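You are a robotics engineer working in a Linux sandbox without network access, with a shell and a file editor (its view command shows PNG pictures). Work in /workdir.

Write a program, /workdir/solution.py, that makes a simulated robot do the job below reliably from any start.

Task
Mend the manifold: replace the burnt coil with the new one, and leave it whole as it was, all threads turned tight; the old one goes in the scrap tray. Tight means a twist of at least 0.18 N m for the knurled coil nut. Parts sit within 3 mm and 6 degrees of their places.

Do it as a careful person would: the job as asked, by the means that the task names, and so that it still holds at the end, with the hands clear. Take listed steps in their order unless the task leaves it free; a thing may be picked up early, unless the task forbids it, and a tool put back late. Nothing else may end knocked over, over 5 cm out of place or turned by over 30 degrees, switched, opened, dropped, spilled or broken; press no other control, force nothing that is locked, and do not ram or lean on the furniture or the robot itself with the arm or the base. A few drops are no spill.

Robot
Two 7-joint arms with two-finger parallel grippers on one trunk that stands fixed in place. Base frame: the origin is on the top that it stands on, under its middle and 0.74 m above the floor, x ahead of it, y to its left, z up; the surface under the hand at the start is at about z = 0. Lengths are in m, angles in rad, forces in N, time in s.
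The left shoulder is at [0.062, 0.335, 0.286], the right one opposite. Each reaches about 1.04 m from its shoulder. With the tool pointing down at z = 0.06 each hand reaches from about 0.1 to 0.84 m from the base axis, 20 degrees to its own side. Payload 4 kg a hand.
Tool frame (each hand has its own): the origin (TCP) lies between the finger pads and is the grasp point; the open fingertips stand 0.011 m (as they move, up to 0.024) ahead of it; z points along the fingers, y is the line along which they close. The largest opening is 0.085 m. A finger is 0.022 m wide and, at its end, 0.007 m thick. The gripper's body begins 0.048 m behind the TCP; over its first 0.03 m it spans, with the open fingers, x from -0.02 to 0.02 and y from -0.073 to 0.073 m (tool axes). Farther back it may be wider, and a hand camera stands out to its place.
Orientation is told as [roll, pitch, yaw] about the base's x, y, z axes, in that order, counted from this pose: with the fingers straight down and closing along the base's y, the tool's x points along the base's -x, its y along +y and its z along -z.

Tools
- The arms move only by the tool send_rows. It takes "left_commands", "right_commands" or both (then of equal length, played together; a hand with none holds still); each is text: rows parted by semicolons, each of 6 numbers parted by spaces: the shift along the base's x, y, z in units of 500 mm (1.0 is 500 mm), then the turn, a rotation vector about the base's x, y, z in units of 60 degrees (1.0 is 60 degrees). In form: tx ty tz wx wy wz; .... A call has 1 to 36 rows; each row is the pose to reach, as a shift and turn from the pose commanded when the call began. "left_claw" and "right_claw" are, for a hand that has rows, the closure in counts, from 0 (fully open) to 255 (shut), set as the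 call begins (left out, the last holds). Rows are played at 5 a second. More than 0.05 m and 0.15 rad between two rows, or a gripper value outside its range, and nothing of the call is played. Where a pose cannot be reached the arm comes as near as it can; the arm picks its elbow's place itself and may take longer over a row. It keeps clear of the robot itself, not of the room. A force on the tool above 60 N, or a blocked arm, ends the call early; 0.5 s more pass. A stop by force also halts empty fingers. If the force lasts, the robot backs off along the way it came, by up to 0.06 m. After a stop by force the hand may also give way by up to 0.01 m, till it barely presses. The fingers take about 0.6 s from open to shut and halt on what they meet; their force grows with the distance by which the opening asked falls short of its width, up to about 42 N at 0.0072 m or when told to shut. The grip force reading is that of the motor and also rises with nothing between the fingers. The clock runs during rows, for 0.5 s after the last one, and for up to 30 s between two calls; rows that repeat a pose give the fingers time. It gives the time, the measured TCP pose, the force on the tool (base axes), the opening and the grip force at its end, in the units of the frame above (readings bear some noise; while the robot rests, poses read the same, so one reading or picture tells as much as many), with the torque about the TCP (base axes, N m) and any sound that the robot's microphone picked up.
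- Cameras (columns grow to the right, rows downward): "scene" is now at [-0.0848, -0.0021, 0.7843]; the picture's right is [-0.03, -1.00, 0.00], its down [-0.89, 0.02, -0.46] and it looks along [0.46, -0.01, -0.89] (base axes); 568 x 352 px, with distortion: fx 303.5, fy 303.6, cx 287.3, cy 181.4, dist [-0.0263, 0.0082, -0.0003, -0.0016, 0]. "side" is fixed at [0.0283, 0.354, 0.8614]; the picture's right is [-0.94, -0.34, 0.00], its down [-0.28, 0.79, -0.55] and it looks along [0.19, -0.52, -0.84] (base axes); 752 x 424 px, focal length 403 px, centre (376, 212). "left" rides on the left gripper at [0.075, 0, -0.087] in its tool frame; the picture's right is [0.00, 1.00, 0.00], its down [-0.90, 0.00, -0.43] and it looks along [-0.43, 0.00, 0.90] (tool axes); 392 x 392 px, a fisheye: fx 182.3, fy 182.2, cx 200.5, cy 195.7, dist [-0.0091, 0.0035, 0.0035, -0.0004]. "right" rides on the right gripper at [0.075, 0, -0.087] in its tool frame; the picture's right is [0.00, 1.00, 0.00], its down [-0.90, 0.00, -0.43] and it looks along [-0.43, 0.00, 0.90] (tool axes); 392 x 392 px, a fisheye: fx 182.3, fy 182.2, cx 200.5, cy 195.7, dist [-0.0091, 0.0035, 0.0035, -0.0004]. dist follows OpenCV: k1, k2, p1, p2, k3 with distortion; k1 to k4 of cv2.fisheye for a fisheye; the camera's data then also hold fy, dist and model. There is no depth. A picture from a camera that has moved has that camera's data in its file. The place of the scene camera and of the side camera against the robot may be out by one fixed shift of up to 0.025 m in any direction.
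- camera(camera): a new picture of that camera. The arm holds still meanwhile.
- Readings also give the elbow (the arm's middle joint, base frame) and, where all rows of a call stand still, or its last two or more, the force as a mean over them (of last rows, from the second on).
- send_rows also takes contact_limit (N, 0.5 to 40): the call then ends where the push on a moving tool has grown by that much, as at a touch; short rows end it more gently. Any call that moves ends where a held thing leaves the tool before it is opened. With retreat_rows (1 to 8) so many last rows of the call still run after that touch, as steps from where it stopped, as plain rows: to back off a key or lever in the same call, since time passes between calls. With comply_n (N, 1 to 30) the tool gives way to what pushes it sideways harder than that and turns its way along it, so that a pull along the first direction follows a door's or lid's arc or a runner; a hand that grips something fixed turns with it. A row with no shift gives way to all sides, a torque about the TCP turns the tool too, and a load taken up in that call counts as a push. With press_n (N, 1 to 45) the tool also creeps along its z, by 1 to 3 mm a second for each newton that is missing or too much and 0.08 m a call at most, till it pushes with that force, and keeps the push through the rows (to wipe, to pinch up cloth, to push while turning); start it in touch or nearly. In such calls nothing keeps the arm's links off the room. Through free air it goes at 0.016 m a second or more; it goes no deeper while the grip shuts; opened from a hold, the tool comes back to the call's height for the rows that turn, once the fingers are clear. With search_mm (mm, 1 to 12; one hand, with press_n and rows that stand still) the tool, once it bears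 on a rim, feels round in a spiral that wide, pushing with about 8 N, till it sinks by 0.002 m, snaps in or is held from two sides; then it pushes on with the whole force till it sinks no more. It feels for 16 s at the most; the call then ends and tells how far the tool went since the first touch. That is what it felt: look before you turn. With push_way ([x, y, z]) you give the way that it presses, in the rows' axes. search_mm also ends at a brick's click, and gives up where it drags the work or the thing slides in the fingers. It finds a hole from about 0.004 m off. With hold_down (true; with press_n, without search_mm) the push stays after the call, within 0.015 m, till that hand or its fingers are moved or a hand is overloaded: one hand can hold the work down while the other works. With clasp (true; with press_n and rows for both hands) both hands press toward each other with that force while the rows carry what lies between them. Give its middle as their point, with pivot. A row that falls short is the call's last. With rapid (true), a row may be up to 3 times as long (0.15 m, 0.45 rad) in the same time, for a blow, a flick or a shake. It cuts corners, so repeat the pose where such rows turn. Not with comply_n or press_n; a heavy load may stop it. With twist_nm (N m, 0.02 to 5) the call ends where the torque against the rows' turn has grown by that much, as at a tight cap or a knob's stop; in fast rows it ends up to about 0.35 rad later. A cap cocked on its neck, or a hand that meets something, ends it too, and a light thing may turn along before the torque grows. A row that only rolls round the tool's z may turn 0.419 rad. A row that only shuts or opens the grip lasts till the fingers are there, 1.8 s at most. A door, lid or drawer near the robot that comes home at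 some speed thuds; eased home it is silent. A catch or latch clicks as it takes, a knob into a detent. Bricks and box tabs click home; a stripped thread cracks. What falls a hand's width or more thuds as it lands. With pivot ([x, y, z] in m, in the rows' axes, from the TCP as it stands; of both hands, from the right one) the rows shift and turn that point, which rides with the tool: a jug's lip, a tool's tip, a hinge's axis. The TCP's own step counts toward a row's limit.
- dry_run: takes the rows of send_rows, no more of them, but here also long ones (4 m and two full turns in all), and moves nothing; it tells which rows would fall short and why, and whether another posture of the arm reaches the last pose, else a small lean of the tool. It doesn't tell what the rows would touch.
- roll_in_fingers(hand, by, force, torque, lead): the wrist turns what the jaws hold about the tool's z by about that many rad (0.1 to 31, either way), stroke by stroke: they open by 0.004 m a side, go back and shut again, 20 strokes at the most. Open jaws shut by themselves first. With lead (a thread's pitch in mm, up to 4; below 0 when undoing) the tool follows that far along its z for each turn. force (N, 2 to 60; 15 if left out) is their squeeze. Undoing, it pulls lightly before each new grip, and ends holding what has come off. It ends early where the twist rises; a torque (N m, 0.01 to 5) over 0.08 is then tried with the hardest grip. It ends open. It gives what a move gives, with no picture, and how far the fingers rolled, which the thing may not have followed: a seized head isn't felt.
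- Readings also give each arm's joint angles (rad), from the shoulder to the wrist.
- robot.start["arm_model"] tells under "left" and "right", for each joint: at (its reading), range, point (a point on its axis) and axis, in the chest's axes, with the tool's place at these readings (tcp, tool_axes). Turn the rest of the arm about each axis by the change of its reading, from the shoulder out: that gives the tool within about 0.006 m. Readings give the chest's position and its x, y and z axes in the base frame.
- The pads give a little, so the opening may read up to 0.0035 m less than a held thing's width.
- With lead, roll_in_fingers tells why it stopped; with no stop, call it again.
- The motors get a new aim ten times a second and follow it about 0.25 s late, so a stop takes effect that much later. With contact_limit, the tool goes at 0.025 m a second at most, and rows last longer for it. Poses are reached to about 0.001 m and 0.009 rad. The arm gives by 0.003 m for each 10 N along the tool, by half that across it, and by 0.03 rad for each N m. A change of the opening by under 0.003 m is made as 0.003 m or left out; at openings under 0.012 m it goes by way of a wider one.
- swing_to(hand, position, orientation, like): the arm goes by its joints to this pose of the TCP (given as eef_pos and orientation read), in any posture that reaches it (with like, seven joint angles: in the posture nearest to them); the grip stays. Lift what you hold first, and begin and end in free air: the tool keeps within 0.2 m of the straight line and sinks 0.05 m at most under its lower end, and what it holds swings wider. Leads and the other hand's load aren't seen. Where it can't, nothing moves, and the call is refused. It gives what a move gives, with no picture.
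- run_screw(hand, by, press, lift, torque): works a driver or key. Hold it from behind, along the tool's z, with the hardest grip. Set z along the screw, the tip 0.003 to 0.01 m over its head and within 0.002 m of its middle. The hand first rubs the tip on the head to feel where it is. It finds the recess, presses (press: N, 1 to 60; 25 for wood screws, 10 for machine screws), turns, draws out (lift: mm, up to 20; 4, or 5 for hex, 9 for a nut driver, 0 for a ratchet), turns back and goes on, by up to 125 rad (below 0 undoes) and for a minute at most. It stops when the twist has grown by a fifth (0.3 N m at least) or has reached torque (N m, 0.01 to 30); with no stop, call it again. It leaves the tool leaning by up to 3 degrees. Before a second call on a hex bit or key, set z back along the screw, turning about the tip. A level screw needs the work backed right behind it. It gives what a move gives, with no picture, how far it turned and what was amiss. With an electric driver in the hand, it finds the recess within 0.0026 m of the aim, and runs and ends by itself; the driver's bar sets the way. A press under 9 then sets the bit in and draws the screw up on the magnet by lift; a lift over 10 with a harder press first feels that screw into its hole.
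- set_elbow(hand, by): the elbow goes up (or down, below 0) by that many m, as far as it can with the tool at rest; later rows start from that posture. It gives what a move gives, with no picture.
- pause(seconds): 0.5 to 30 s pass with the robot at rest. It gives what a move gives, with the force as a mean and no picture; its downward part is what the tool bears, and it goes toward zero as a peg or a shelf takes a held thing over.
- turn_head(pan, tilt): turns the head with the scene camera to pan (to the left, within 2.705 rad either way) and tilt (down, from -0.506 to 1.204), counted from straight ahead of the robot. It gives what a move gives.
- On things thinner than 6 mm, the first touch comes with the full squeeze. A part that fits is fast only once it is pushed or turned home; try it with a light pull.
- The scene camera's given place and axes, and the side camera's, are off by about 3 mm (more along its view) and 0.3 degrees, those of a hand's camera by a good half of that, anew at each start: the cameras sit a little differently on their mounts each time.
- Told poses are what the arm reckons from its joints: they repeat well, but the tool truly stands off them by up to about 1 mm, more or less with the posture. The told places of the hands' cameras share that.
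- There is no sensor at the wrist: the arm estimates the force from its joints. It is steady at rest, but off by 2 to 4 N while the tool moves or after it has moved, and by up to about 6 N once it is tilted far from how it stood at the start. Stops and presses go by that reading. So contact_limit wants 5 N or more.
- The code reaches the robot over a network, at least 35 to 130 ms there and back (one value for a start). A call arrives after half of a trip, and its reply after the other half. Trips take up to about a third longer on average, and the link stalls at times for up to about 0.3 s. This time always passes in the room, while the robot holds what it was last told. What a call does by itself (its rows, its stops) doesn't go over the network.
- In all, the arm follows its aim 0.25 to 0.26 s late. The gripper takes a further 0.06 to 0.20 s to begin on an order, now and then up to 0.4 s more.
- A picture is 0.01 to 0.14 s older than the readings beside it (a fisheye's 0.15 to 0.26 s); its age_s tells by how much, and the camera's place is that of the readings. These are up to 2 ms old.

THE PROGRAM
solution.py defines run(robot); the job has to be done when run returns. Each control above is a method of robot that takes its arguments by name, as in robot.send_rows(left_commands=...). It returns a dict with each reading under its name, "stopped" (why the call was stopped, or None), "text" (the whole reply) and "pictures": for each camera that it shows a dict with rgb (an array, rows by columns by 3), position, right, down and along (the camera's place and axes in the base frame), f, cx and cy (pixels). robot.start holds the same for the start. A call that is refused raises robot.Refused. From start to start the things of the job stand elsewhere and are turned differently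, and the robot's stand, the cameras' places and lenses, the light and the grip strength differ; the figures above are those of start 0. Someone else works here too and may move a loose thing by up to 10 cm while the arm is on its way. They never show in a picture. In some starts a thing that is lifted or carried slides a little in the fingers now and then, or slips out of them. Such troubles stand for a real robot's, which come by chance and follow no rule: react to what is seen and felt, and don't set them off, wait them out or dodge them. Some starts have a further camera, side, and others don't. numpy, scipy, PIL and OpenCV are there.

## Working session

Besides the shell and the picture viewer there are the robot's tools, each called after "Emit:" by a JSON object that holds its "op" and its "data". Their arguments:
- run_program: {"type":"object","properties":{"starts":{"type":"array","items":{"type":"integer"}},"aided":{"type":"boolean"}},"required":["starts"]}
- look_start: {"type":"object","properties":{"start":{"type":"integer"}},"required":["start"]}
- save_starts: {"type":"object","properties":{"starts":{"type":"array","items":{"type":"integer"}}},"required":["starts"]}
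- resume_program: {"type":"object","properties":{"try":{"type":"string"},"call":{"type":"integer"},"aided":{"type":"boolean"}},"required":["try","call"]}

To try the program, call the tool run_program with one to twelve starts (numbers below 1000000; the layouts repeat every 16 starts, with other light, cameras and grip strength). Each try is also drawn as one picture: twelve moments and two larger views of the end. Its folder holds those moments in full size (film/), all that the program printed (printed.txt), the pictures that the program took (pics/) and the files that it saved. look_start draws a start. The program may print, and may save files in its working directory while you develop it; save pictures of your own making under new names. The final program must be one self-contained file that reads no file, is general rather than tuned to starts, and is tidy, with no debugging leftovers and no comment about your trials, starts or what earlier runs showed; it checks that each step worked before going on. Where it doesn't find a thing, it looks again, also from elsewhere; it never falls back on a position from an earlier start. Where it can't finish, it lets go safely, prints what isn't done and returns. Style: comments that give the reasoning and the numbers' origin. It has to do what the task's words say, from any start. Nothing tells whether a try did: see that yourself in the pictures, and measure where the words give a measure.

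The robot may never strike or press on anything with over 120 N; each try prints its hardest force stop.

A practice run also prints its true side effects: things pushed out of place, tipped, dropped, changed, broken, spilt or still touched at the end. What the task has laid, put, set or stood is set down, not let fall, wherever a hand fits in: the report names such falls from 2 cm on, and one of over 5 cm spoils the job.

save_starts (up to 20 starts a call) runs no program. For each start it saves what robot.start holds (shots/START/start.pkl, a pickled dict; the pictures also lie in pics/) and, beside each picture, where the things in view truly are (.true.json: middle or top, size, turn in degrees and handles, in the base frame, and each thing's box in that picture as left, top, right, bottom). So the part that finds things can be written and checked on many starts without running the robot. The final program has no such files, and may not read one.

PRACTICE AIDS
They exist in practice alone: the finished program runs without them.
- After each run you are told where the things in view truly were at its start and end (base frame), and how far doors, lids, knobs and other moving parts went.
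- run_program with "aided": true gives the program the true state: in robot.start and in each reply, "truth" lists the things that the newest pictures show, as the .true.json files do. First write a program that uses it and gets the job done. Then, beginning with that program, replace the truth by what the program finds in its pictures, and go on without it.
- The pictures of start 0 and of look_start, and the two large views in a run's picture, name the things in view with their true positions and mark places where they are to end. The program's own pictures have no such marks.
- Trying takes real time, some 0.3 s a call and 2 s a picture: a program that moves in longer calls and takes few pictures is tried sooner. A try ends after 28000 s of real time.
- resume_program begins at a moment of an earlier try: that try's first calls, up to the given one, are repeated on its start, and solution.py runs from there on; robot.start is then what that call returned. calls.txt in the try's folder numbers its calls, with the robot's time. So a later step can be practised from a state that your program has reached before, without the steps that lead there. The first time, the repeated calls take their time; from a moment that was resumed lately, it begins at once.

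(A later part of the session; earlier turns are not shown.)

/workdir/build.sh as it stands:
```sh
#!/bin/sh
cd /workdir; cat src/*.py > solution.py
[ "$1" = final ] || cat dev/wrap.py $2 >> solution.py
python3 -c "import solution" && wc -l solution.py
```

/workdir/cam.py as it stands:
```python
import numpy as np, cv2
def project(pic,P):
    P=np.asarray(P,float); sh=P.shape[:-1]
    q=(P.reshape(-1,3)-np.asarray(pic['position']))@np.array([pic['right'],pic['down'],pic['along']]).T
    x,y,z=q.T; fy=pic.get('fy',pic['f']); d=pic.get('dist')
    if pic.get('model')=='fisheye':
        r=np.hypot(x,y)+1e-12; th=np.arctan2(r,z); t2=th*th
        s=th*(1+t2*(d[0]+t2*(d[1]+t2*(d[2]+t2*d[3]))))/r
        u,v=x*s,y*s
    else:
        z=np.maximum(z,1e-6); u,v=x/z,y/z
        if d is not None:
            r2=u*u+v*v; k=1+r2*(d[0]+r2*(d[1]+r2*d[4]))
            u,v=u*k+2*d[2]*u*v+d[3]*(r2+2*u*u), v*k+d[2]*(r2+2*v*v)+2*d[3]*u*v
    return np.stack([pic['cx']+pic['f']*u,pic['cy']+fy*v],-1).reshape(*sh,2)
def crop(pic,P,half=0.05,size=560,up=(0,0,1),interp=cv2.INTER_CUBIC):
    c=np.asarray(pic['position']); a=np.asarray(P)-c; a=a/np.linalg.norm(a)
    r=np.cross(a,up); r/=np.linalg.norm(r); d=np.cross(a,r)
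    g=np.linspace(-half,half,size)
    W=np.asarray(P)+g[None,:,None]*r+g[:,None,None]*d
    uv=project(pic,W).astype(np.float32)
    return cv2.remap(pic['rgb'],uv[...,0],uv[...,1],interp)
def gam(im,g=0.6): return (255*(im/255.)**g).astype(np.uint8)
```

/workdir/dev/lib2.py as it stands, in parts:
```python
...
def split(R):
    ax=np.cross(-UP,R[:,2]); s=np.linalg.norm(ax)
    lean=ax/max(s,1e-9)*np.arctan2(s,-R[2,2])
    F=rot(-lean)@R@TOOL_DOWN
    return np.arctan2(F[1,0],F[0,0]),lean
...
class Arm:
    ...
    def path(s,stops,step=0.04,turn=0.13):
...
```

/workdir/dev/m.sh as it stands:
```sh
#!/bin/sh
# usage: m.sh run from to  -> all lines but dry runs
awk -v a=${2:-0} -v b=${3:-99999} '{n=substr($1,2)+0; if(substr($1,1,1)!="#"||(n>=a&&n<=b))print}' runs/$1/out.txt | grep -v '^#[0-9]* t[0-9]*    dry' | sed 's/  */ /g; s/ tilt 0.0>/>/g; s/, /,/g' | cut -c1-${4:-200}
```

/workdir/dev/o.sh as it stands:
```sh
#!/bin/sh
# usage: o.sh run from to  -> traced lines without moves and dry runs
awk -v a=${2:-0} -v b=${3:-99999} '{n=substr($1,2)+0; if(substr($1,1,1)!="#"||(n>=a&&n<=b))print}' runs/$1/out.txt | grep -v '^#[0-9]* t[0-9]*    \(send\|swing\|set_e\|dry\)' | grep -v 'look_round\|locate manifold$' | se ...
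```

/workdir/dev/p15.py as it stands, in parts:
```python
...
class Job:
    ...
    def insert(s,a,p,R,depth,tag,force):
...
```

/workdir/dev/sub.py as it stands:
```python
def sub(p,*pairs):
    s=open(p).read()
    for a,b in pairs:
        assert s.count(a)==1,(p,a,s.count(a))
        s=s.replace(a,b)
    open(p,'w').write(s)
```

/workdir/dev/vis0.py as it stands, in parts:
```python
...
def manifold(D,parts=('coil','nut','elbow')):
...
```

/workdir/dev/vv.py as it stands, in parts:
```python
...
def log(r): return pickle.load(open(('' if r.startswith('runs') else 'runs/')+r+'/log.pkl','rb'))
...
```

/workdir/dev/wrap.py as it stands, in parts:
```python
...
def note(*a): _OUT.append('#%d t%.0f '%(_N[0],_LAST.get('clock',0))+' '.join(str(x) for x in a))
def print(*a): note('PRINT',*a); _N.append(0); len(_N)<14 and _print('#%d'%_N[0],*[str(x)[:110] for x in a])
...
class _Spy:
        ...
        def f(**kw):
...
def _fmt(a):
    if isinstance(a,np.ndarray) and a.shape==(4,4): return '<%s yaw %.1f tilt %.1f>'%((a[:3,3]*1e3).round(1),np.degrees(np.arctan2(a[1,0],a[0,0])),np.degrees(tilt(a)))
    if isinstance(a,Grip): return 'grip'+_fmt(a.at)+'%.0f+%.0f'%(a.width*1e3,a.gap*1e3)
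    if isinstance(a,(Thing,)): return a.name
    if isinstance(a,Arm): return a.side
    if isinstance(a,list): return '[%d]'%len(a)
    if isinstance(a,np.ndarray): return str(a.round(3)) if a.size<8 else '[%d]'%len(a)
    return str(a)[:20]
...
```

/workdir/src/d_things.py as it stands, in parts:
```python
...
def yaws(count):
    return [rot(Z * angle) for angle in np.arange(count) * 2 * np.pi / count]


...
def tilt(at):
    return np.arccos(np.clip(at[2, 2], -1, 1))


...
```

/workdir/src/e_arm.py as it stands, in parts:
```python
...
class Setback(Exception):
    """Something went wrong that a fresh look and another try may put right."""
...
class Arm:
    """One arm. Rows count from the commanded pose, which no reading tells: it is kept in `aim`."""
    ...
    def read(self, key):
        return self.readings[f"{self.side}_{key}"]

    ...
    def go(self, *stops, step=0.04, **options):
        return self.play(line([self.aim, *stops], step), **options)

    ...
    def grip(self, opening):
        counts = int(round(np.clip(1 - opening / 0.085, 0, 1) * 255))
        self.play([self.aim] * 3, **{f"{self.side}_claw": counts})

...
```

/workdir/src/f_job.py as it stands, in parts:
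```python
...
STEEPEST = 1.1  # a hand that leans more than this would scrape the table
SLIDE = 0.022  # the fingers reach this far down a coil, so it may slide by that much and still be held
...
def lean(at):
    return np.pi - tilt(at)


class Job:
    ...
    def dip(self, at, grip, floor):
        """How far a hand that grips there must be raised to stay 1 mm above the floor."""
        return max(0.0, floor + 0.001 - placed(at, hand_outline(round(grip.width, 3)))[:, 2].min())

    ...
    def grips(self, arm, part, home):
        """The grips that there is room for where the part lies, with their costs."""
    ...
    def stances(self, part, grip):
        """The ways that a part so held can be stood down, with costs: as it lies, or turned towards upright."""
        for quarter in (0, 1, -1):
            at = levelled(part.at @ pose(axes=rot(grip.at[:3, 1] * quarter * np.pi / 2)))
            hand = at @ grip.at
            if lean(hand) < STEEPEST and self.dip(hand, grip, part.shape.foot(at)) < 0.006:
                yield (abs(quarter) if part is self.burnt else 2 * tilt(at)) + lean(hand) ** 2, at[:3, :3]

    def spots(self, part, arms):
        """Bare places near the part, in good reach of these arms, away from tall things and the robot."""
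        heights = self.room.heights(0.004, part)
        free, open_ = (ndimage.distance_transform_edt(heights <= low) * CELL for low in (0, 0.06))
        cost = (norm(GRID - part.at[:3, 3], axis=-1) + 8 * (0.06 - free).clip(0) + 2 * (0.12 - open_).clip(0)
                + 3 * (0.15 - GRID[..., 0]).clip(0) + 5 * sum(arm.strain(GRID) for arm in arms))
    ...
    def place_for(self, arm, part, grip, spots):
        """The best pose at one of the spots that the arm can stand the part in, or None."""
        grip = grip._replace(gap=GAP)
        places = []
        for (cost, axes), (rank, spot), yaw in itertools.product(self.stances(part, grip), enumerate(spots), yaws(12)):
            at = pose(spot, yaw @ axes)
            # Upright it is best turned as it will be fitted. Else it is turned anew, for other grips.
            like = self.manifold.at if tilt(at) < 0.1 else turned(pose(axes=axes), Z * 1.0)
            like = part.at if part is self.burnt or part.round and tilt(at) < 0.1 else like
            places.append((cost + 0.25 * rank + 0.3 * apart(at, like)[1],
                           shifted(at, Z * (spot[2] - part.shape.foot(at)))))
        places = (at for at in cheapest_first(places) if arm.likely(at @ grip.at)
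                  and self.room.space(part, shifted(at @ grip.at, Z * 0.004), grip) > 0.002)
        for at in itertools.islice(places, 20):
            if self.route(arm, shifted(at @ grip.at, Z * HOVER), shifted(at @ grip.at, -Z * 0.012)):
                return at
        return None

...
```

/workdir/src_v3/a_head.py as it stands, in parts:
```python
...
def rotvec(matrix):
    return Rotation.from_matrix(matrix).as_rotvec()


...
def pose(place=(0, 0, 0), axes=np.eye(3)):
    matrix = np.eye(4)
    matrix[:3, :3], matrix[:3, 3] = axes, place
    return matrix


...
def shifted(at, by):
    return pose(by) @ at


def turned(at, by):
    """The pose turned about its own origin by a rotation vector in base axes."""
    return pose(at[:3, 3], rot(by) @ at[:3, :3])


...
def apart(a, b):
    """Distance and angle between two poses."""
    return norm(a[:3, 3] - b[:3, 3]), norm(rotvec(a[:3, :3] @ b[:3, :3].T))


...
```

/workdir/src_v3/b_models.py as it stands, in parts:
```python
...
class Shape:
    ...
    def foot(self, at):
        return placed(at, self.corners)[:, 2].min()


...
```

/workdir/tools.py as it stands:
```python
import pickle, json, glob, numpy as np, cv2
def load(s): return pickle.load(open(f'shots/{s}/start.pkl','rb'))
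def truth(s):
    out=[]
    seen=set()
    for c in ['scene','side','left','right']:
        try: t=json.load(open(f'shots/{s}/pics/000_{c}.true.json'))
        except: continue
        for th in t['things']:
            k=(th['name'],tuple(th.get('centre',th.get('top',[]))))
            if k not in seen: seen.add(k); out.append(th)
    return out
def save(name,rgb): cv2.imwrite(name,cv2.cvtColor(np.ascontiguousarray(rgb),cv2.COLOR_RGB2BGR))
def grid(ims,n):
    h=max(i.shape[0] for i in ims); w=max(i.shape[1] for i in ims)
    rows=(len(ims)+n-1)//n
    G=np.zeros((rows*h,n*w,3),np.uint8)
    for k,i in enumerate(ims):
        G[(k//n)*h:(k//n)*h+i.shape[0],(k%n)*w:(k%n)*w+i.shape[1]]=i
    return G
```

```bash
cd /workdir; cat > /tmp/e2.py <<'E'
import sys; sys.path.insert(0,'/workdir/dev')
from sub import sub
sub('src/f_job.py',
("""            hand = at @ grip.at
            if lean(hand) < STEEPEST and self.dip(hand, grip, part.shape.foot(at)) < 0.006:
                yield (abs(quarter) if part is self.burnt else 2 * tilt(at)) + lean(hand) ** 2, at[:3, :3]
""","""            hand = at @ grip.at
            if lean(hand) > STEEPEST or self.dip(hand, grip, part.shape.foot(at)) > 0.006:
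                continue
            if part in (self.coil, self.elbow) and tilt(at) < 0.1:
                at = self.manifold.at  # turned as it will be fitted
            elif part is not self.burnt and tilt(at) > 0.1 and not quarter:
                at = turned(at, Z)  # it is no nearer upright, but lying another way it may allow other grips
            yield (abs(quarter) if part is self.burnt else 2 * tilt(at)) + lean(hand) ** 2, at[:3, :3]
"""),
("""        for (cost, axes), (rank, spot), yaw in itertools.product(self.stances(part, grip), enumerate(spots), yaws(12)):
            at = pose(spot, yaw @ axes)
            # Upright it is best turned as it will be fitted. Else it is turned anew, for other grips.
            like = self.manifold.at if tilt(at) < 0.1 else turned(pose(axes=axes), Z * 1.0)
            like = part.at if part is self.burnt or part.round and tilt(at) < 0.1 else like
            places.append((cost + 0.25 * rank + 0.3 * apart(at, like)[1],
""","""        for (cost, axes), (rank, spot), yaw in itertools.product(self.stances(part, grip), enumerate(spots), yaws(12)):
            at = pose(spot, yaw @ axes)
            places.append((cost + 0.25 * rank + 0.3 * norm(rotvec(yaw)),
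"""))
E
python3 /tmp/e2.py
cat > dev/drop2.py <<'E'

# forced slips and slides of the coils, to practise the recovery
_CAP=2000
_ST={}
def _rng():
    if 'rng' not in _ST: _ST.update(rng=np.random.default_rng(int(_SHOTS[0]['pic']['rgb'].sum())),left={'new coil':2,'burnt coil':1},count=None)
    return _ST['rng']
def _pick(self,arm,part,grip,f=Job.pick):
    rng=_rng(); _ST['count']=None; _ST['slide']=0
    if 'coil' in part.name:
        if _ST['left'][part.name] and rng.random()<0.75: _ST['count']=int(rng.integers(3,45 if part.mounted else 25)); note('WILL DROP after',_ST['count'])
        elif rng.random()<0.4 and grip.home: _ST['slide']=rng.uniform(0.006,0.016); note('WILL SLIDE',_ST['slide'])
    return f(self,arm,part,grip)
Job.pick=_pick
def _grip(self,opening,f=Arm.grip):
    if opening==0 and _ST.get('slide'):
        s=_ST.pop('slide'); self.go(shifted(self.aim,Z*s))
    return f(self,opening)
Arm.grip=_grip
def _play(self,poses,f=Arm.play,**o):
    c=_ST.get('count')
    if self.hold and c is not None:
        if c>=len(poses): _ST['count']-=len(poses)
        else:
            _ST['count']=None; _ST['left'][self.hold.part.name]-=1
            if c and f(self,poses[:c],**o): return True
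            note('DROP',self.hold.part.name,_fmt(self.at@self.hold.at))
            f(self,poses[c:c+3],**{self.side+'_claw':int((1-(self.hold.width+0.006)/0.085)*255)})
            self.grip(0); self.grip(0)
            raise Setback('forced drop')
    return f(self,poses,**o)
Arm.play=_play
E
./build.sh dev dev/drop2.py
```

```text
1643 solution.py
```

Emit:
{"op": "run_program", "data": {"starts": [33,41,43,44,39,35,38,46,34,37], "aided": true}}

```text
start 33: the program ran to its end; ended at 1060 s after 570 calls; force stops 0; side effects: none; picture: runs/027_start33/film.png
truly, at the start (base frame, m): manifold base middle [0.164, 0.083, 0.052], turned -109.0 degrees; new coil middle [0.232, 0.331, 0.026], turned -58.0 degrees; blue coil middle [0.149, 0.044, 0.06], turned -109.0 degrees; knurled coil nut middle [0.178, 0.123, 0.084], turned -109.0 degrees; drain elbow middle [0.185, 0.12, 0.103], turned -109.0 degrees; knurled coil nut middle [0.15, 0.044, 0.084], turned -109.0 degrees; drain elbow middle [0.157, 0.041, 0.103], turned -109.0 degrees; burnt coil middle [0.176, 0.123, 0.06], turned -109.0 degrees; scrap top [0.198, -0.159, 0.004], turned -101.0 degrees; manifold leaflet middle [0.466, -0.061, 0.133], turned -93.0 degrees; scrap tray middle [0.198, -0.159, 0.015], turned -101.0 degrees; display bezel middle [0.319, 0.555, 0.013], turned -90.0 degrees; panel dial middle [0.279, 0.52, 0.017], turned -90.0 degrees; fascia middle [0.391, 0.65, 0.02], turned -90.0 degrees; spare coil board middle [0.208, 0.274, 0.004], turned -80.0 degrees; trim ring middle [0.231, 0.52, 0.018], turned -90.0 degrees
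truly, at the end (base frame, m): manifold base middle [0.165, 0.083, 0.052], turned -110.0 degrees; new coil middle [0.177, 0.123, 0.06], turned -109.0 degrees; blue coil middle [0.149, 0.044, 0.06], turned -110.0 degrees; knurled coil nut middle [0.179, 0.123, 0.083], turned 130.0 degrees; drain elbow middle [0.185, 0.121, 0.103], turned -109.0 degrees; knurled coil nut middle [0.151, 0.044, 0.083], turned -131.0 degrees; drain elbow middle [0.157, 0.041, 0.103], turned -110.0 degrees; burnt coil middle [0.202, -0.134, 0.022], turned -109.0 degrees; scrap top [0.198, -0.159, 0.004], turned -101.0 degrees; scrap tray middle [0.198, -0.159, 0.015], turned -101.0 degrees; manifold leaflet middle [0.466, -0.062, 0.133], turned -93.0 degrees
#152 Setback: forced drop
#152 The new coil has slipped out of the fingers.
#190 Setback: forced drop
#190 The new coil has slipped out of the fingers.
#212 The new coil isn't at [0.36 0.24].
#222 The new coil isn't at [0.29 0.54].
#293 Setback: the held thing left the tool
#293 The nut has slipped out of the fingers.
#376 The nut is home after 6.2 turns and bears 0.49, then 0.34 N m.
#428 The other nut bears 0.20 N m.
#438 The manifold is mended.

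start 41: the program ran to its end; ended at 1190 s after 708 calls; force stops 0; side effects: none; picture: runs/027_start41/film.png
truly, at the start (base frame, m): manifold base middle [0.218, -0.352, 0.052], turned -80.0 degrees; new coil middle [0.064, -0.239, 0.022], turned 106.0 degrees; blue coil middle [0.224, -0.394, 0.06], turned -80.0 degrees; knurled coil nut middle [0.211, -0.311, 0.084], turned -80.0 degrees; drain elbow middle [0.218, -0.31, 0.103], turned -80.0 degrees; knurled coil nut middle [0.226, -0.394, 0.084], turned -80.0 degrees; drain elbow middle [0.233, -0.392, 0.103], turned -80.0 degrees; burnt coil middle [0.209, -0.311, 0.06], turned -80.0 degrees; scrap top [0.097, -0.565, 0.004], turned -125.0 degrees; manifold leaflet middle [0.443, -0.481, 0.133], turned -92.0 degrees; display bezel middle [0.269, 0.105, 0.013], turned -90.0 degrees; panel dial middle [0.229, 0.07, 0.017], turned -90.0 degrees; scrap tray middle [0.097, -0.565, 0.015], turned -125.0 degrees; fascia middle [0.341, 0.2, 0.02], turned -90.0 degrees
truly, at the end (base frame, m): manifold base middle [0.218, -0.352, 0.052], turned -80.0 degrees; new coil middle [0.209, -0.311, 0.06], turned -80.0 degrees; blue coil middle [0.224, -0.394, 0.06], turned -80.0 degrees; knurled coil nut middle [0.211, -0.311, 0.083], turned -118.0 degrees; drain elbow middle [0.218, -0.31, 0.103], turned -80.0 degrees; knurled coil nut middle [0.226, -0.394, 0.083], turned -102.0 degrees; drain elbow middle [0.233, -0.392, 0.103], turned -80.0 degrees; burnt coil middle [0.11, -0.573, 0.022], turned -80.0 degrees; scrap top [0.097, -0.565, 0.004], turned -125.0 degrees; scrap tray middle [0.097, -0.565, 0.015], turned -125.0 degrees; manifold leaflet middle [0.443, -0.481, 0.133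], turned -92.0 degrees; green hose middle [0.151, 0.94, 0.004]
#215 Setback: forced drop
#215 The new coil has slipped out of the fingers.
#253 Setback: forced drop
#253 The new coil has slipped out of the fingers.
#407 The nut is home after 6.2 turns and bears 0.40, then 0.34 N m.
#502 The other nut bears 0.49 N m.
#511 The manifold is mended.

start 43: the program ran to its end; ended at 828 s after 432 calls; force stops 0; side effects: none; picture: runs/027_start43/film.png
truly, at the start (base frame, m): manifold base middle [0.187, 0.021, 0.052], turned -116.0 degrees; new coil middle [0.151, 0.242, 0.026], turned 99.0 degrees; blue coil middle [0.167, -0.016, 0.06], turned -116.0 degrees; knurled coil nut middle [0.205, 0.059, 0.084], turned -116.0 degrees; drain elbow middle [0.212, 0.056, 0.103], turned -116.0 degrees; knurled coil nut middle [0.169, -0.017, 0.084], turned -116.0 degrees; drain elbow middle [0.175, -0.02, 0.103], turned -116.0 degrees; burnt coil middle [0.204, 0.06, 0.06], turned -116.0 degrees; scrap top [0.134, -0.179, 0.004], turned -79.0 degrees; manifold leaflet middle [0.454, 0.113, 0.133], turned -106.0 degrees; spare coil board middle [0.21, 0.284, 0.004], turned -86.0 degrees
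truly, at the end (base frame, m): manifold base middle [0.187, 0.021, 0.052], turned -116.0 degrees; new coil middle [0.204, 0.06, 0.06], turned -116.0 degrees; blue coil middle [0.167, -0.016, 0.06], turned -116.0 degrees; knurled coil nut middle [0.205, 0.059, 0.083], turned -159.0 degrees; drain elbow middle [0.212, 0.056, 0.103], turned -116.0 degrees; knurled coil nut middle [0.169, -0.017, 0.083], turned -138.0 degrees; drain elbow middle [0.175, -0.02, 0.103], turned -116.0 degrees; burnt coil middle [0.135, -0.178, 0.022], turned 12.0 degrees; scrap top [0.135, -0.179, 0.004], turned -79.0 degrees; scrap tray middle [0.135, -0.179, 0.015], turned -79.0 degrees
#125 Setback: forced drop
#125 The burnt coil has slipped out of the fingers.
#264 The nut is home after 6.1 turns and bears 0.32, then 0.28 N m.
#314 The other nut bears 0.39 N m.
#325 The manifold is mended.

start 44: the program ran to its end; ended at 1644 s after 984 calls; force stops 0; side effects: none; picture: runs/027_start44/film.png
truly, at the start (base frame, m): manifold base middle [0.244, -0.34, 0.052], turned -86.0 degrees; new coil middle [0.143, -0.079, 0.026], turned 140.0 degrees; blue coil middle [0.245, -0.382, 0.06], turned -86.0 degrees; knurled coil nut middle [0.241, -0.298, 0.084], turned -86.0 degrees; drain elbow middle [0.248, -0.298, 0.103], turned -86.0 degrees; knurled coil nut middle [0.247, -0.382, 0.084], turned -86.0 degrees; drain elbow middle [0.254, -0.382, 0.103], turned -86.0 degrees; burnt coil middle [0.239, -0.298, 0.06], turned -86.0 degrees; scrap top [0.142, -0.551, 0.004], turned -88.0 degrees; manifold leaflet middle [0.441, -0.484, 0.133], turned -90.0 degrees; scrap tray middle [0.142, -0.551, 0.015], turned -88.0 degrees; display bezel middle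 [0.319, 0.155, 0.013], turned -90.0 degrees; panel dial middle [0.279, 0.12, 0.017], turned -90.0 degrees; fascia middle [0.391, 0.25, 0.02], turned -90.0 degrees; panel dial rack middle [0.271, 0.155, 0.009], turned -90.0 degrees; trim ring middle [0.231, 0.12, 0.018], turned -90.0 degrees
truly, at the end (base frame, m): manifold base middle [0.244, -0.34, 0.052], turned -85.0 degrees; new coil middle [0.239, -0.298, 0.06], turned -86.0 degrees; blue coil middle [0.245, -0.382, 0.06], turned -85.0 degrees; knurled coil nut middle [0.24, -0.298, 0.083], turned -145.0 degrees; drain elbow middle [0.247, -0.297, 0.103], turned -86.0 degrees; knurled coil nut middle [0.247, -0.382, 0.083], turned -109.0 degrees; drain elbow middle [0.254, -0.381, 0.103], turned -85.0 degrees; burnt coil middle [0.14, -0.578, 0.022], turned -87.0 degrees; scrap top [0.142, -0.553, 0.004], turned -88.0 degrees; scrap tray middle [0.142, -0.553, 0.015], turned -88.0 degrees; manifold leaflet middle [0.441, -0.484, 0.133], turned -90.0 degrees
#88 Setback: the held thing left the tool
#88 The nut has slipped out of the fingers.
#132 Setback: forced drop
#132 The burnt coil has slipped out of the fingers.
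#210 Setback: forced drop
#210 The new coil has slipped out of the fingers.
#305 Setback: row 1 steps farther than a row can; nothing moved
#425 Setback: row 1 steps farther than a row can; nothing moved
#525 The nut isn't at [ 0.37 -0.17].
#630 The nut is home after 6.2 turns and bears 0.67, then 0.58 N m.
#685 The other nut bears 0.17 N m.

start 39: the program ran to its end; ended at 998 s after 562 calls; force stops 0; side effects: none; picture: runs/027_start39/film.png
truly, at the start (base frame, m): manifold base middle [0.228, -0.33, 0.052], turned -54.0 degrees; new coil middle [0.139, -0.153, 0.026], turned -142.0 degrees; blue coil middle [0.252, -0.365, 0.06], turned -54.0 degrees; knurled coil nut middle [0.203, -0.296, 0.084], turned -54.0 degrees; drain elbow middle [0.209, -0.292, 0.103], turned -54.0 degrees; knurled coil nut middle [0.253, -0.364, 0.084], turned -54.0 degrees; drain elbow middle [0.259, -0.36, 0.103], turned -54.0 degrees; burnt coil middle [0.202, -0.298, 0.06], turned -54.0 degrees; scrap top [0.165, -0.583, 0.004], turned -60.0 degrees; manifold leaflet middle [0.492, -0.263, 0.133], turned -106.0 degrees; scrap tray middle [0.165, -0.583, 0.015], turned -60.0 degrees; display bezel middle [0.319, 0.155, 0.013], turned -90.0 degrees; panel dial middle [0.279, 0.12, 0.017], turned -90.0 degrees; trim ring middle [0.231, 0.12, 0.018], turned -90.0 degrees; fascia middle [0.391, 0.25, 0.02], turned -90.0 degrees; panel dial rack middle [0.271, 0.155, 0.009], turned -90.0 degrees
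truly, at the end (base frame, m): manifold base middle [0.228, -0.33, 0.052], turned -54.0 degrees; new coil middle [0.201, -0.297, 0.06], turned -55.0 degrees; blue coil middle [0.251, -0.365, 0.06], turned -54.0 degrees; knurled coil nut middle [0.203, -0.296, 0.083], turned 49.0 degrees; drain elbow middle [0.209, -0.292, 0.103], turned -54.0 degrees; knurled coil nut middle [0.253, -0.364, 0.083], turned -76.0 degrees; drain elbow middle [0.259, -0.36, 0.103], turned -54.0 degrees; burnt coil middle [0.164, -0.586, 0.022], turned -54.0 degrees; scrap top [0.165, -0.583, 0.004], turned -60.0 degrees; scrap tray middle [0.165, -0.583, 0.015], turned -60.0 degrees
#137 Setback: forced drop
#137 The burnt coil has slipped out of the fingers.
#216 Setback: forced drop
#216 The new coil has slipped out of the fingers.
#242 Setback: forced drop
#242 The new coil has slipped out of the fingers.
#366 The nut is home after 6.2 turns and bears 0.43, then 0.23 N m.
#420 The other nut bears 0.21 N m.
#429 The manifold is mended.

start 35: the program ran to its end; ended at 978 s after 573 calls; force stops 0; side effects: none; picture: runs/027_start35/film.png
truly, at the start (base frame, m): manifold base middle [0.171, 0.043, 0.052], turned -74.0 degrees; new coil middle [0.161, 0.298, 0.026], turned 95.0 degrees; blue coil middle [0.181, 0.002, 0.06], turned -74.0 degrees; knurled coil nut middle [0.16, 0.083, 0.084], turned -74.0 degrees; drain elbow middle [0.166, 0.085, 0.103], turned -74.0 degrees; knurled coil nut middle [0.182, 0.003, 0.084], turned -74.0 degrees; drain elbow middle [0.189, 0.004, 0.103], turned -74.0 degrees; burnt coil middle [0.158, 0.083, 0.06], turned -74.0 degrees; scrap top [0.194, -0.172, 0.004], turned -121.0 degrees; manifold leaflet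 middle [0.487, 0.054, 0.133], turned -106.0 degrees; spare coil board middle [0.218, 0.281, 0.004], turned -54.0 degrees; scrap tray middle [0.194, -0.172, 0.015], turned -121.0 degrees; panel dial middle [0.279, 0.52, 0.017], turned -90.0 degrees; trim ring middle [0.231, 0.52, 0.018], turned -90.0 degrees; display bezel middle [0.319, 0.555, 0.013], turned -90.0 degrees
truly, at the end (base frame, m): manifold base middle [0.171, 0.043, 0.052], turned -74.0 degrees; new coil middle [0.158, 0.082, 0.06], turned -75.0 degrees; blue coil middle [0.181, 0.002, 0.06], turned -74.0 degrees; knurled coil nut middle [0.16, 0.084, 0.083], turned 6.0 degrees; drain elbow middle [0.167, 0.085, 0.103], turned -75.0 degrees; knurled coil nut middle [0.183, 0.003, 0.083], turned -96.0 degrees; drain elbow middle [0.189, 0.005, 0.103], turned -74.0 degrees; burnt coil middle [0.192, -0.171, 0.022], turned -74.0 degrees; scrap top [0.194, -0.172, 0.004], turned -121.0 degrees; scrap tray middle [0.194, -0.172, 0.015], turned -121.0 degrees; manifold leaflet middle [0.487, 0.054, 0.133], turned -106.0 degrees
#92 Setback: the held thing left the tool
#92 The nut has slipped out of the fingers.
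#183 Setback: forced drop
#183 The new coil has slipped out of the fingers.
#216 Setback: forced drop
#216 The new coil has slipped out of the fingers.
#348 The nut is home after 6.3 turns and bears 0.44, then 0.26 N m.
#364 The elbow isn't at [0.3  0.13].
#411 The other nut bears 0.47 N m.
#420 The manifold is mended.

start 38: the program ran to its end; ended at 767 s after 467 calls; force stops 0; side effects: none; picture: runs/027_start38/film.png
truly, at the start (base frame, m): manifold base middle [0.265, -0.027, 0.052], turned -84.0 degrees; new coil middle [0.238, 0.147, 0.018], turned -97.0 degrees; blue coil middle [0.267, -0.069, 0.06], turned -84.0 degrees; knurled coil nut middle [0.26, 0.015, 0.084], turned -84.0 degrees; drain elbow middle [0.267, 0.016, 0.103], turned -84.0 degrees; knurled coil nut middle [0.269, -0.069, 0.084], turned -84.0 degrees; drain elbow middle [0.276, -0.068, 0.103], turned -84.0 degrees; burnt coil middle [0.258, 0.015, 0.06], turned -84.0 degrees; scrap top [0.209, -0.249, 0.004], turned -93.0 degrees; manifold leaflet middle [0.493, -0.006, 0.133], turned -94.0 degrees; scrap tray middle [0.209, -0.249, 0.015], turned -93.0 degrees; panel dial middle [0.279, 0.42, 0.017], turned -90.0 degrees
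truly, at the end (base frame, m): manifold base middle [0.264, -0.027, 0.052], turned -84.0 degrees; new coil middle [0.258, 0.014, 0.06], turned -84.0 degrees; blue coil middle [0.267, -0.069, 0.06], turned -84.0 degrees; knurled coil nut middle [0.26, 0.015, 0.083], turned -115.0 degrees; drain elbow middle [0.267, 0.016, 0.103], turned -84.0 degrees; knurled coil nut middle [0.269, -0.069, 0.083], turned -106.0 degrees; drain elbow middle [0.276, -0.068, 0.103], turned -84.0 degrees; burnt coil middle [0.207, -0.25, 0.022], turned -84.0 degrees; scrap top [0.209, -0.249, 0.004], turned -93.0 degrees; scrap tray middle [0.209, -0.249, 0.015], turned -93.0 degrees
#153 Setback: forced drop
#153 The new coil has slipped out of the fingers.
#178 Setback: forced drop
#178 The new coil has slipped out of the fingers.
#301 The nut is home after 6.1 turns and bears 0.23, then 0.25 N m.
#353 The other nut bears 0.51 N m.
#362 The manifold is mended.

start 46: the program ran to its end; ended at 888 s after 466 calls; force stops 0; side effects: none; picture: runs/027_start46/film.png
truly, at the start (base frame, m): manifold base middle [0.225, -0.345, 0.052], turned -97.0 degrees; new coil middle [0.092, -0.117, 0.026], turned -103.0 degrees; blue coil middle [0.218, -0.387, 0.06], turned -97.0 degrees; knurled coil nut middle [0.231, -0.304, 0.084], turned -97.0 degrees; drain elbow middle [0.238, -0.304, 0.103], turned -97.0 degrees; knurled coil nut middle [0.22, -0.387, 0.084], turned -97.0 degrees; drain elbow middle [0.227, -0.388, 0.103], turned -97.0 degrees; burnt coil middle [0.229, -0.303, 0.06], turned -97.0 degrees; scrap top [0.135, -0.554, 0.004], turned -66.0 degrees; manifold leaflet middle [0.455, -0.333, 0.133], turned -106.0 degrees; display bezel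 middle [0.319, 0.155, 0.013], turned -90.0 degrees; panel dial middle [0.279, 0.12, 0.017], turned -90.0 degrees; fascia middle [0.391, 0.25, 0.02], turned -90.0 degrees; scrap tray middle [0.135, -0.554, 0.015], turned -66.0 degrees; panel dial rack middle [0.271, 0.155, 0.009], turned -90.0 degrees; trim ring middle [0.231, 0.12, 0.018], turned -90.0 degrees
truly, at the end (base frame, m): manifold base middle [0.225, -0.345, 0.052], turned -97.0 degrees; new coil middle [0.229, -0.304, 0.06], turned -98.0 degrees; blue coil middle [0.218, -0.386, 0.06], turned -97.0 degrees; knurled coil nut middle [0.23, -0.303, 0.083], turned -163.0 degrees; drain elbow middle [0.237, -0.304, 0.103], turned -98.0 degrees; knurled coil nut middle [0.22, -0.387, 0.083], turned -119.0 degrees; drain elbow middle [0.227, -0.388, 0.103], turned -97.0 degrees; burnt coil middle [0.142, -0.577, 0.022], turned -97.0 degrees; scrap top [0.135, -0.554, 0.004], turned -66.0 degrees; scrap tray middle [0.135, -0.554, 0.015], turned -66.0 degrees
#126 Setback: forced drop
#189 Setback: forced drop
#189 The new coil has slipped out of the fingers.
#298 The nut is home after 6.3 turns and bears 0.37, then 0.26 N m.
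#352 The other nut bears 0.19 N m.
#361 The manifold is mended.

start 34: the program ran to its end; ended at 1089 s after 593 calls; force stops 0; side effects: none; picture: runs/027_start34/film.png
truly, at the start (base frame, m): manifold base middle [0.236, -0.311, 0.052], turned -70.0 degrees; new coil middle [0.145, -0.11, 0.026], turned -29.0 degrees; blue coil middle [0.248, -0.351, 0.06], turned -70.0 degrees; knurled coil nut middle [0.222, -0.271, 0.084], turned -70.0 degrees; drain elbow middle [0.228, -0.269, 0.103], turned -70.0 degrees; knurled coil nut middle [0.25, -0.35, 0.084], turned -70.0 degrees; drain elbow middle [0.257, -0.348, 0.103], turned -70.0 degrees; burnt coil middle [0.22, -0.272, 0.06], turned -70.0 degrees; scrap top [0.107, -0.577, 0.004], turned -69.0 degrees; manifold leaflet middle [0.486, -0.419, 0.133], turned -90.0 degrees; display bezel middle [0.319, 0.155, 0.013], turned -90.0 degrees; panel dial middle [0.279, 0.12, 0.017], turned -90.0 degrees; trim ring middle [0.231, 0.12, 0.018], turned -90.0 degrees; fascia middle [0.391, 0.25, 0.02], turned -90.0 degrees; panel dial rack middle [0.271, 0.155, 0.009], turned -90.0 degrees; scrap tray middle [0.107, -0.577, 0.015], turned -69.0 degrees
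truly, at the end (base frame, m): manifold base middle [0.236, -0.31, 0.052], turned -70.0 degrees; new coil middle [0.22, -0.272, 0.06], turned -71.0 degrees; blue coil middle [0.248, -0.35, 0.06], turned -70.0 degrees; knurled coil nut middle [0.221, -0.271, 0.083], turned 56.0 degrees; drain elbow middle [0.228, -0.268, 0.103], turned -71.0 degrees; knurled coil nut middle [0.25, -0.35, 0.083], turned -92.0 degrees; drain elbow middle [0.257, -0.347, 0.103], turned -70.0 degrees; burnt coil middle [0.106, -0.58, 0.022], turned -68.0 degrees; scrap top [0.107, -0.577, 0.004], turned -69.0 degrees; scrap tray middle [0.107, -0.577, 0.015], turned -69.0 degrees
#121 Setback: forced drop
#121 The burnt coil has slipped out of the fingers.
#201 Setback: forced drop
#201 The new coil has slipped out of the fingers.
#223 Setback: the held thing left the tool
#223 The new coil has slipped out of the fingers.
#245 Setback: the held thing left the tool
#245 The new coil has slipped out of the fingers.
#285 The new coil isn't at [ 0.4  -0.11].
#394 The nut is home after 6.2 turns and bears 0.54, then 0.36 N m.
#446 The other nut bears 0.44 N m.

start 37: the program ran to its end; ended at 1154 s after 691 calls; force stops 0; side effects: none; picture: runs/027_start37/film.png
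truly, at the start (base frame, m): manifold base middle [0.261, 0.071, 0.052], turned -113.0 degrees; new coil middle [0.18, 0.276, 0.026], turned 130.0 degrees; blue coil middle [0.243, 0.033, 0.06], turned -113.0 degrees; knurled coil nut middle [0.277, 0.109, 0.084], turned -113.0 degrees; drain elbow middle [0.284, 0.107, 0.103], turned -113.0 degrees; knurled coil nut middle [0.245, 0.032, 0.084], turned -113.0 degrees; drain elbow middle [0.251, 0.029, 0.103], turned -113.0 degrees; burnt coil middle [0.275, 0.11, 0.06], turned -113.0 degrees; scrap top [0.123, -0.16, 0.004], turned -86.0 degrees; manifold leaflet middle [0.465, -0.038, 0.133], turned -91.0 degrees; spare coil board middle [0.217, 0.269, 0.004], turned -99.0 degrees; scrap tray middle [0.123, -0.16, 0.015], turned -86.0 degrees; panel dial middle [0.279, 0.52, 0.017], turned -90.0 degrees; trim ring middle [0.231, 0.52, 0.018], turned -90.0 degrees
truly, at the end (base frame, m): manifold base middle [0.261, 0.071, 0.052], turned -113.0 degrees; new coil middle [0.275, 0.11, 0.06], turned -114.0 degrees; blue coil middle [0.243, 0.033, 0.06], turned -113.0 degrees; knurled coil nut middle [0.277, 0.109, 0.083], turned 71.0 degrees; drain elbow middle [0.284, 0.107, 0.103], turned -113.0 degrees; knurled coil nut middle [0.245, 0.032, 0.083], turned -135.0 degrees; drain elbow middle [0.251, 0.029, 0.103], turned -113.0 degrees; burnt coil middle [0.125, -0.162, 0.023], turned -72.0 degrees; scrap top [0.123, -0.16, 0.004], turned -86.0 degrees; scrap tray middle [0.123, -0.16, 0.015], turned -86.0 degrees
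#125 Setback: forced drop
#125 The burnt coil has slipped out of the fingers.
#190 Setback: forced drop
#190 The new coil has slipped out of the fingers.
#222 Setback: forced drop
#222 The new coil has slipped out of the fingers.
#247 Setback: the new coil isn't where it was
#256 The new coil isn't at [0.05 0.21].
#374 The nut is home after 6.2 turns and bears 0.43, then 0.29 N m.
#425 The other nut bears 0.39 N m.
#436 The manifold is mended.
```

```bash
cd /workdir; sh dev/m.sh 027_start33 287 294 170 | cut -d' ' -f1,2,3-; sh dev/m.sh 027_start35 89 93 170; sh dev/m.sh 027_start44 84 89 170;  sh dev/m.sh 027_start34 220 224 170; sh dev/m.sh 027_start34 242 246 170; echo; sh dev/o.sh 027_start44 280 600 175 | grep -v "recognise -> manifold\|confirm\|^#[0-9]* t[0-9]* \(locate\|shift\|mount\)" | cut -d' ' -f1,3- | sed 's/cpu.*//'
```

```text
#287 t730 send_ r 3 [0.3176,0.162,0.0712] [0.0,-0.0,2.81] F [-0.2,-0.5,0.7] Tz -0.11 w 0.0416 q3 0.3 
#289 t731 confirm nut [-0.9 0.7 -0.1] s 272 0.77
#290 t734 send_ r 2 {'contact_limit': 10} [0.3176,0.162,0.0259] [0.0,-0.0,2.78] F [-1.8,-1.5,-1.8] Tz 0.2 w 0.0416 q3 0.3 
#291 t736 send_ r 3 {'right_claw': 255} [0.318,0.1619,0.0262] [0.0,0.0,2.77] F [-2.5,-0.8,-1.8] Tz 0.11 w 0.0252 q3 0.3 
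#292 t737 send_ r 3 {'contact_limit': 9.0} [0.3176,0.1612,0.0384] [0.0,0.0,2.77] F [-1.7,0.0,0.3] Tz 0.04 w 0.0252 q3 0.3 
#293 t740 send_ r 35 [0.2764,0.1551,0.0948] [0.0,0.0,-2.4] F [-0.5,0.3,-0.2] Tz 0.04 w 0.0 q3 0.0 stopped in row 11 (right hand): the held thing left the tool; the comman
#293 t740 PRINT Setback: the held thing left the tool
#293 t740 recover
#293 t740 PRINT The nut has slipped out of the fingers.
#294 t741 send_ r 3 {'right_claw': 207} [0.2768,0.1552,0.0946] [0.0,0.0,-2.4] F [-1.7,-1.0,0.5] Tz 0.13 w 0.016 q3 0.0 
#89 t252 send_ r 6 {'contact_limit': 9.0} [0.1618,0.0817,0.1365] [-0.0,0.0,-0.32] F [-0.3,-2.9,-4.7] Tz -0.12 w 0.026 q3 -0.6 
#89 t252 put right <[304. 54. 6.1] yaw -63.3>
#90 t254 send_ r 8 [0.3035,0.0539,0.0709] [-0.0,0.0,-0.32] F [-0.1,-1.8,-1.1] Tz 0.07 w 0.026 q3 -0.5 
#91 t256 send_ r 1 {'contact_limit': 8} [0.3039,0.0545,0.0508] [-0.0,0.0,-0.32] F [-1.8,-0.7,-2.3] Tz 0.15 w 0.026 q3 -0.5 
#92 t258 send_ r 19 {'contact_limit': 6} [0.3037,0.0546,0.0368] [-0.0,0.0,-0.32] F [-1.0,-3.4,0.4] Tz 0.05 w 0.0 q3 -0.5 stopped in row 9 (right hand): the held thing lef
#92 t258 PRINT Setback: the held thing left the tool
#92 t258 recover
#92 t258 PRINT The nut has slipped out of the fingers.
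#93 t260 send_ r 3 {'right_claw': 207} [0.3039,0.0546,0.0371] [-0.0,0.0,-0.32] F [0.2,-2.0,0.4] Tz 0.0 w 0.016 q3 -0.5 
#84 t215 send_ l 15 [0.2426,-0.2992,0.1116] [-0.0,-0.0,-0.89] F [1.4,-0.3,1.3] Tz 0.0 w 0.0356 q3 -1.1 
#85 t216 send_ l 3 {'left_claw': 255} [0.2422,-0.2991,0.1113] [-0.0,-0.0,-0.9] F [0.7,0.5,0.0] Tz -0.23 w 0.0252 q3 -1.1 
#86 t221 send_ l 16 [0.2404,-0.299,0.1126] [-0.0,-0.01,-2.95] F [-0.4,2.6,0.9] Tz 0.1 w 0.0252 q3 0.8 
#87 t222 send_ l 6 {'contact_limit': 9.0} [0.2418,-0.2991,0.1365] [0.0,-0.0,-2.95] F [0.8,-0.1,-1.0] Tz -0.2 w 0.0252 q3 0.8 
#87 t222 put left <[ 368. -166. 6.1] yaw 11.0>
#88 t225 send_ l 9 [0.3523,-0.1875,0.0808] [0.0,-0.0,-2.95] F [1.3,-0.1,0.4] Tz 0.01 w 0.0 q3 0.8 heard: thud | stopped in row 8 (left hand): the held thing left the tool
#88 t225 PRINT Setback: the held thing left the tool
#88 t225 recover
#88 t225 PRINT The nut has slipped out of the fingers.
#89 t226 send_ l 3 {'left_claw': 207} [0.3523,-0.1875,0.0807] [0.0,-0.0,-2.95] F [1.9,0.3,0.6] Tz -0.01 w 0.016 q3 0.8 
#220 t529 confirm new coil [-0.4 0. 1.4] s 373 0.40
#221 t532 send_ l 2 {'contact_limit': 10} [0.2203,-0.2715,0.0866] [0.0,-0.0,0.56] F [2.3,-0.7,0.2] Tz -0.13 w 0.0492 q3 -0.5 
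#222 t533 send_ l 3 {'left_claw': 255} [0.2203,-0.2717,0.087] [0.0,-0.0,0.56] F [2.5,-2.0,-0.6] Tz -0.16 w 0.0332 q3 -0.5 
#223 t535 send_ l 13 {'contact_limit': 15.0} [0.2204,-0.272,0.1128] [0.0,-0.0,0.57] F [2.2,-0.6,-1.7] Tz -0.18 w 0.0056 q3 -0.5 stopped in row 7 (left hand): the held thi
#223 t535 PRINT Setback: the held thing left the tool
#223 t535 recover
#223 t535 PRINT The new coil has slipped out of the fingers.
#224 t536 send_ l 3 {'left_claw': 190} [0.2204,-0.272,0.1128] [0.0,-0.0,0.57] F [2.1,-0.4,-1.1] Tz -0.19 w 0.022 q3 -0.5 
#242 t579 confirm new coil [-1. -0.3 0.2] s 626 0.76
#243 t582 send_ l 2 {'contact_limit': 10} [0.2191,-0.2714,0.087] [0.02,0.07,-2.56] F [1.6,-1.2,2.8] Tz -0.15 w 0.0492 q3 0.2 
#244 t583 send_ l 3 {'left_claw': 255} [0.2193,-0.2717,0.087] [0.02,0.07,-2.56] F [2.4,-2.0,1.6] Tz -0.14 w 0.0332 q3 0.2 
#245 t585 send_ l 13 {'contact_limit': 15.0} [0.2189,-0.2722,0.1128] [0.01,0.07,-2.56] F [1.1,-0.7,-0.6] Tz -0.24 w 0.0056 q3 0.2 stopped in row 7 (left hand): the held t
#245 t585 PRINT Setback: the held thing left the tool
#245 t585 recover
#245 t585 PRINT The new coil has slipped out of the fingers.
#246 t586 send_ l 3 {'left_claw': 190} [0.2189,-0.2722,0.1129] [0.01,0.07,-2.56] F [1.3,-0.7,-1.1] Tz -0.24 w 0.022 q3 0.2 

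#280 recognise -> new coil shots<50 <[ 242.8 -298.6 59.6] yaw -85.6> s 700 0.59 ERR [ 1.8 -0.8 -0.4] true yaw -86 tilt 0 
#287 recognise -> nut shots<52 <[ 311.1 -238.7 7.3] yaw 17.0> s 481 0.75 ERR [ 1.1 -0.7 0.3] true yaw -154 tilt 0 
#287 pick left nut grip<[ 0. 0. 20.1] yaw -0.0 tilt 180.0>26+16
#298 tighten left <[ 242.7 -299.5 111.5] yaw 49.1 tilt 180.0>
#305 REFUSED send_rows row 1 steps farther than a row can; nothing moved
#305 PRINT Setback: row 1 steps farther than a row can; nothing moved
#305 recover
#315 recognise -> nut shots<56 <[ 242.1 -298.9 89.7] yaw -81.4> s 417 0.73 ERR [ 1.1 -0.9 -0.3] true yaw 82 tilt 0 
#315 pick left nut grip<[-0. 0. 20.1] yaw 135.0 tilt 180.0>26+16
#321 unscrew left
#386 put left <[ 368. -166. 6.1] yaw -130.8>
#405 recognise -> nut shots<61 <[ 368.2 -166.6 7.1] yaw -156.9> s 471 0.73 ERR [ 1.2 -0.6 0.1] true yaw 53 tilt 0 
#405 pick left nut grip<[-0. 0. 20.1] yaw -135.0 tilt 180.0>26+16
#417 tighten left <[ 242.9 -299.3 111.6] yaw 49.0 tilt 180.0>
#425 REFUSED send_rows row 1 steps farther than a row can; nothing moved
#425 PRINT Setback: row 1 steps farther than a row can; nothing moved
#425 recover
#435 recognise -> nut shots<65 <[ 241.9 -298.6 90. ] yaw -86.2> s 392 0.71 ERR [ 0.9 -0.6 0. ] true yaw -122 tilt 0 
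#435 pick left nut grip<[ 0. -0. 20.1] yaw 135.0 tilt 180.0>26+16
#441 unscrew left
#506 put left <[ 368. -166. 6.1] yaw -173.0>
#525 recognise -> nut shots<70 None 
#525 PRINT The nut isn't at [ 0.37 -0.17].
#532 sightings -> nut <[ 392.6 -102.9 4.6] yaw -112.4>141 0.63 <[ 204.2 -322.2 6.1] yaw 91.2 tilt 90.0>62 0.66 <[ 204.1 -306.5 6. ] yaw 168.1 tilt 90.0>55 0.61 
#538 recognise -> nut shots<74 <[ 389.3 -106. 7.4] yaw -114.9> s 472 0.72 ERR [ 1.3 -0. 0.4] true yaw 170 tilt 0 
#538 pick left nut grip<[-0. 0. 20.1] yaw 90.0 tilt 180.0>26+16
#550 tighten left <[ 242.5 -299.3 112.3] yaw 49.0 tilt 180.0>
```

```bash
cd /workdir; sh dev/m.sh 027_start44 298 306 330; sh dev/m.sh 027_start44 421 426 330; sh dev/m.sh 026_start6 347 354 200; python3 - <<'E'
exec(open('dev/vv.py').read())
L=log('027_start44')
for e in L:
    if e['n'] in (303,304,305) and 'text' in e: print(e['n'],e['kw'],e['stopped'],[l for l in e['text'].split('\n') if not l.startswith(('clock','left','right','chest','head'))])
E
```

```text
#298 t743 send_ l 26 {'contact_limit': 6} [0.2428,-0.2989,0.1126] [-0.0,-0.0,-2.29] F [0.8,0.4,2.1] Tz 0.02 w 0.0256 q3 -0.6 stopped in row 25 (left hand): the force on the tool changed by as much as was asked; the 
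#298 t743 tighten left <[ 242.7 -299.5 111.5] yaw 49.1 tilt 180.0>
#299 t745 send_ l 3 {'left_claw': 147} [0.2429,-0.2993,0.1124] [-0.0,0.0,-2.29] F [-0.2,0.6,1.0] Tz -0.09 w 0.0364 q3 -0.6 
#300 t746 send_ l 1 [0.2428,-0.2993,0.1114] [-0.0,-0.0,-2.29] F [0.8,0.6,1.2] Tz -0.2 w 0.0364 q3 -0.6 
#301 t747 send_ l 2 [0.2425,-0.2997,0.1114] [-0.0,-0.0,-1.68] F [1.0,-0.4,0.7] Tz -0.09 w 0.0364 q3 -0.4 
#302 t748 send_ l 3 {'left_claw': 255} [0.2416,-0.2996,0.1117] [-0.0,-0.0,-1.68] F [-0.7,0.6,1.6] Tz -0.04 w 0.026 q3 -0.4 
#303 t753 send_ l 18 {'press_n': 4,'twist_nm': 0.3} [0.241,-0.2979,0.111] [-0.0,-0.0,2.1] F [-1.9,2.8,4.1] Tz -0.02 w 0.0256 q3 -0.9 
#304 t754 send_ l 4 [0.2412,-0.2978,0.1109] [-0.0,-0.0,1.85] F [-2.6,1.3,4.1] Tz 0.07 w 0.0256 q3 -1.0 
#305 t756 send_ l 3 {'left_claw': 147} [0.2412,-0.2978,0.1109] [-0.0,-0.0,1.85] F [1.2,-0.4,1.9] Tz -0.01 w 0.0368 q3 -1.0 
#305 t756 REFUSED send_rows row 1 steps farther than a row can; nothing moved
#305 t756 PRINT Setback: row 1 steps farther than a row can; nothing moved
#305 t756 recover
#306 t757 send_ l 3 {'left_claw': 97} [0.2412,-0.2978,0.1109] [-0.0,-0.0,1.85] F [1.2,-0.6,1.7] Tz 0.0 w 0.0528 q3 -1.0 
#421 t990 send_ l 1 [0.2432,-0.2994,0.111] [0.0,0.0,-1.68] F [1.0,-0.3,2.4] Tz -0.07 w 0.036 q3 -0.4 
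#422 t992 send_ l 3 {'left_claw': 255} [0.2415,-0.2996,0.1112] [-0.0,0.0,-1.68] F [-1.0,0.6,1.9] Tz 0.03 w 0.0256 q3 -0.4 
#423 t997 send_ l 18 {'press_n': 4,'twist_nm': 0.3} [0.241,-0.2977,0.1102] [0.0,-0.01,2.1] F [-3.1,4.3,3.7] Tz -0.01 w 0.0252 q3 -0.9 
#424 t998 send_ l 4 [0.2412,-0.2977,0.1101] [0.0,-0.01,1.85] F [-4.4,4.0,3.0] Tz 0.13 w 0.0252 q3 -1.0 
#425 t1000 send_ l 3 {'left_claw': 147} [0.2412,-0.2977,0.1101] [-0.0,-0.01,1.85] F [0.7,0.1,0.7] Tz 0.03 w 0.0364 q3 -1.0 
#425 t1000 REFUSED send_rows row 1 steps farther than a row can; nothing moved
#425 t1000 PRINT Setback: row 1 steps farther than a row can; nothing moved
#425 t1000 recover
#426 t1001 send_ l 3 {'left_claw': 98} [0.2412,-0.2977,0.1101] [-0.0,-0.01,1.85] F [0.7,0.1,0.7] Tz 0.04 w 0.0524 q3 -1.0 
#347 t784 recognise -> elbow shots<57 <[181. -42.2 7.5] yaw 109.4 tilt 90.0> s 290 0.61 ERR [-0. -0.9 1.5] true yaw 125 tilt 90 cpu 0.2
#347 t784 mount elbow
#347 t784 shift elbow left
#347 t784 pick left elbow grip<[-18. 7. 14.5] yaw -0.0 tilt 135.0>30+16
#348 t787 send_ l 3 {'left_claw': 118} [0.18,-0.0429,0.0829] [0.0,0.0,0.53] F [-0.3,-0.8,0.5] Tz -0.05 w 0.0452 q3 -0.7 
#349 t789 send_ l 9 [0.1467,-0.0741,0.0578] [-0.01,-0.78,0.62] F [-0.1,0.2,0.8] Tz -0.03 w 0.0452 q3 -0.3 
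#351 t790 confirm elbow [0.4 0.6 0.5] s 123 0.54
#352 t793 send_ l 2 {'contact_limit': 10} [0.1724,-0.0559,0.0262] [-0.01,-0.78,0.6] F [-0.6,1.4,-0.3] Tz -0.15 w 0.0452 q3 -0.3 
#353 t795 send_ l 3 {'left_claw': 255} [0.1727,-0.0561,0.0265] [-0.01,-0.78,0.61] F [-0.1,0.2,1.1] Tz 0.12 w 0.0 q3 -0.3 
#353 t795 PRINT Setback: the jaws read 0.0 m on the elbow
#353 t795 recover
#354 t796 send_ l 3 {'left_claw': 207} [0.1726,-0.0561,0.0264] [-0.01,-0.78,0.61] F [0.1,0.4,0.9] Tz 0.12 w 0.0159 q3 -0.3 
303 {'press_n': 4, 'twist_nm': 0.3} None []
304 {} None []
305 {'left_claw': 147} None []
```

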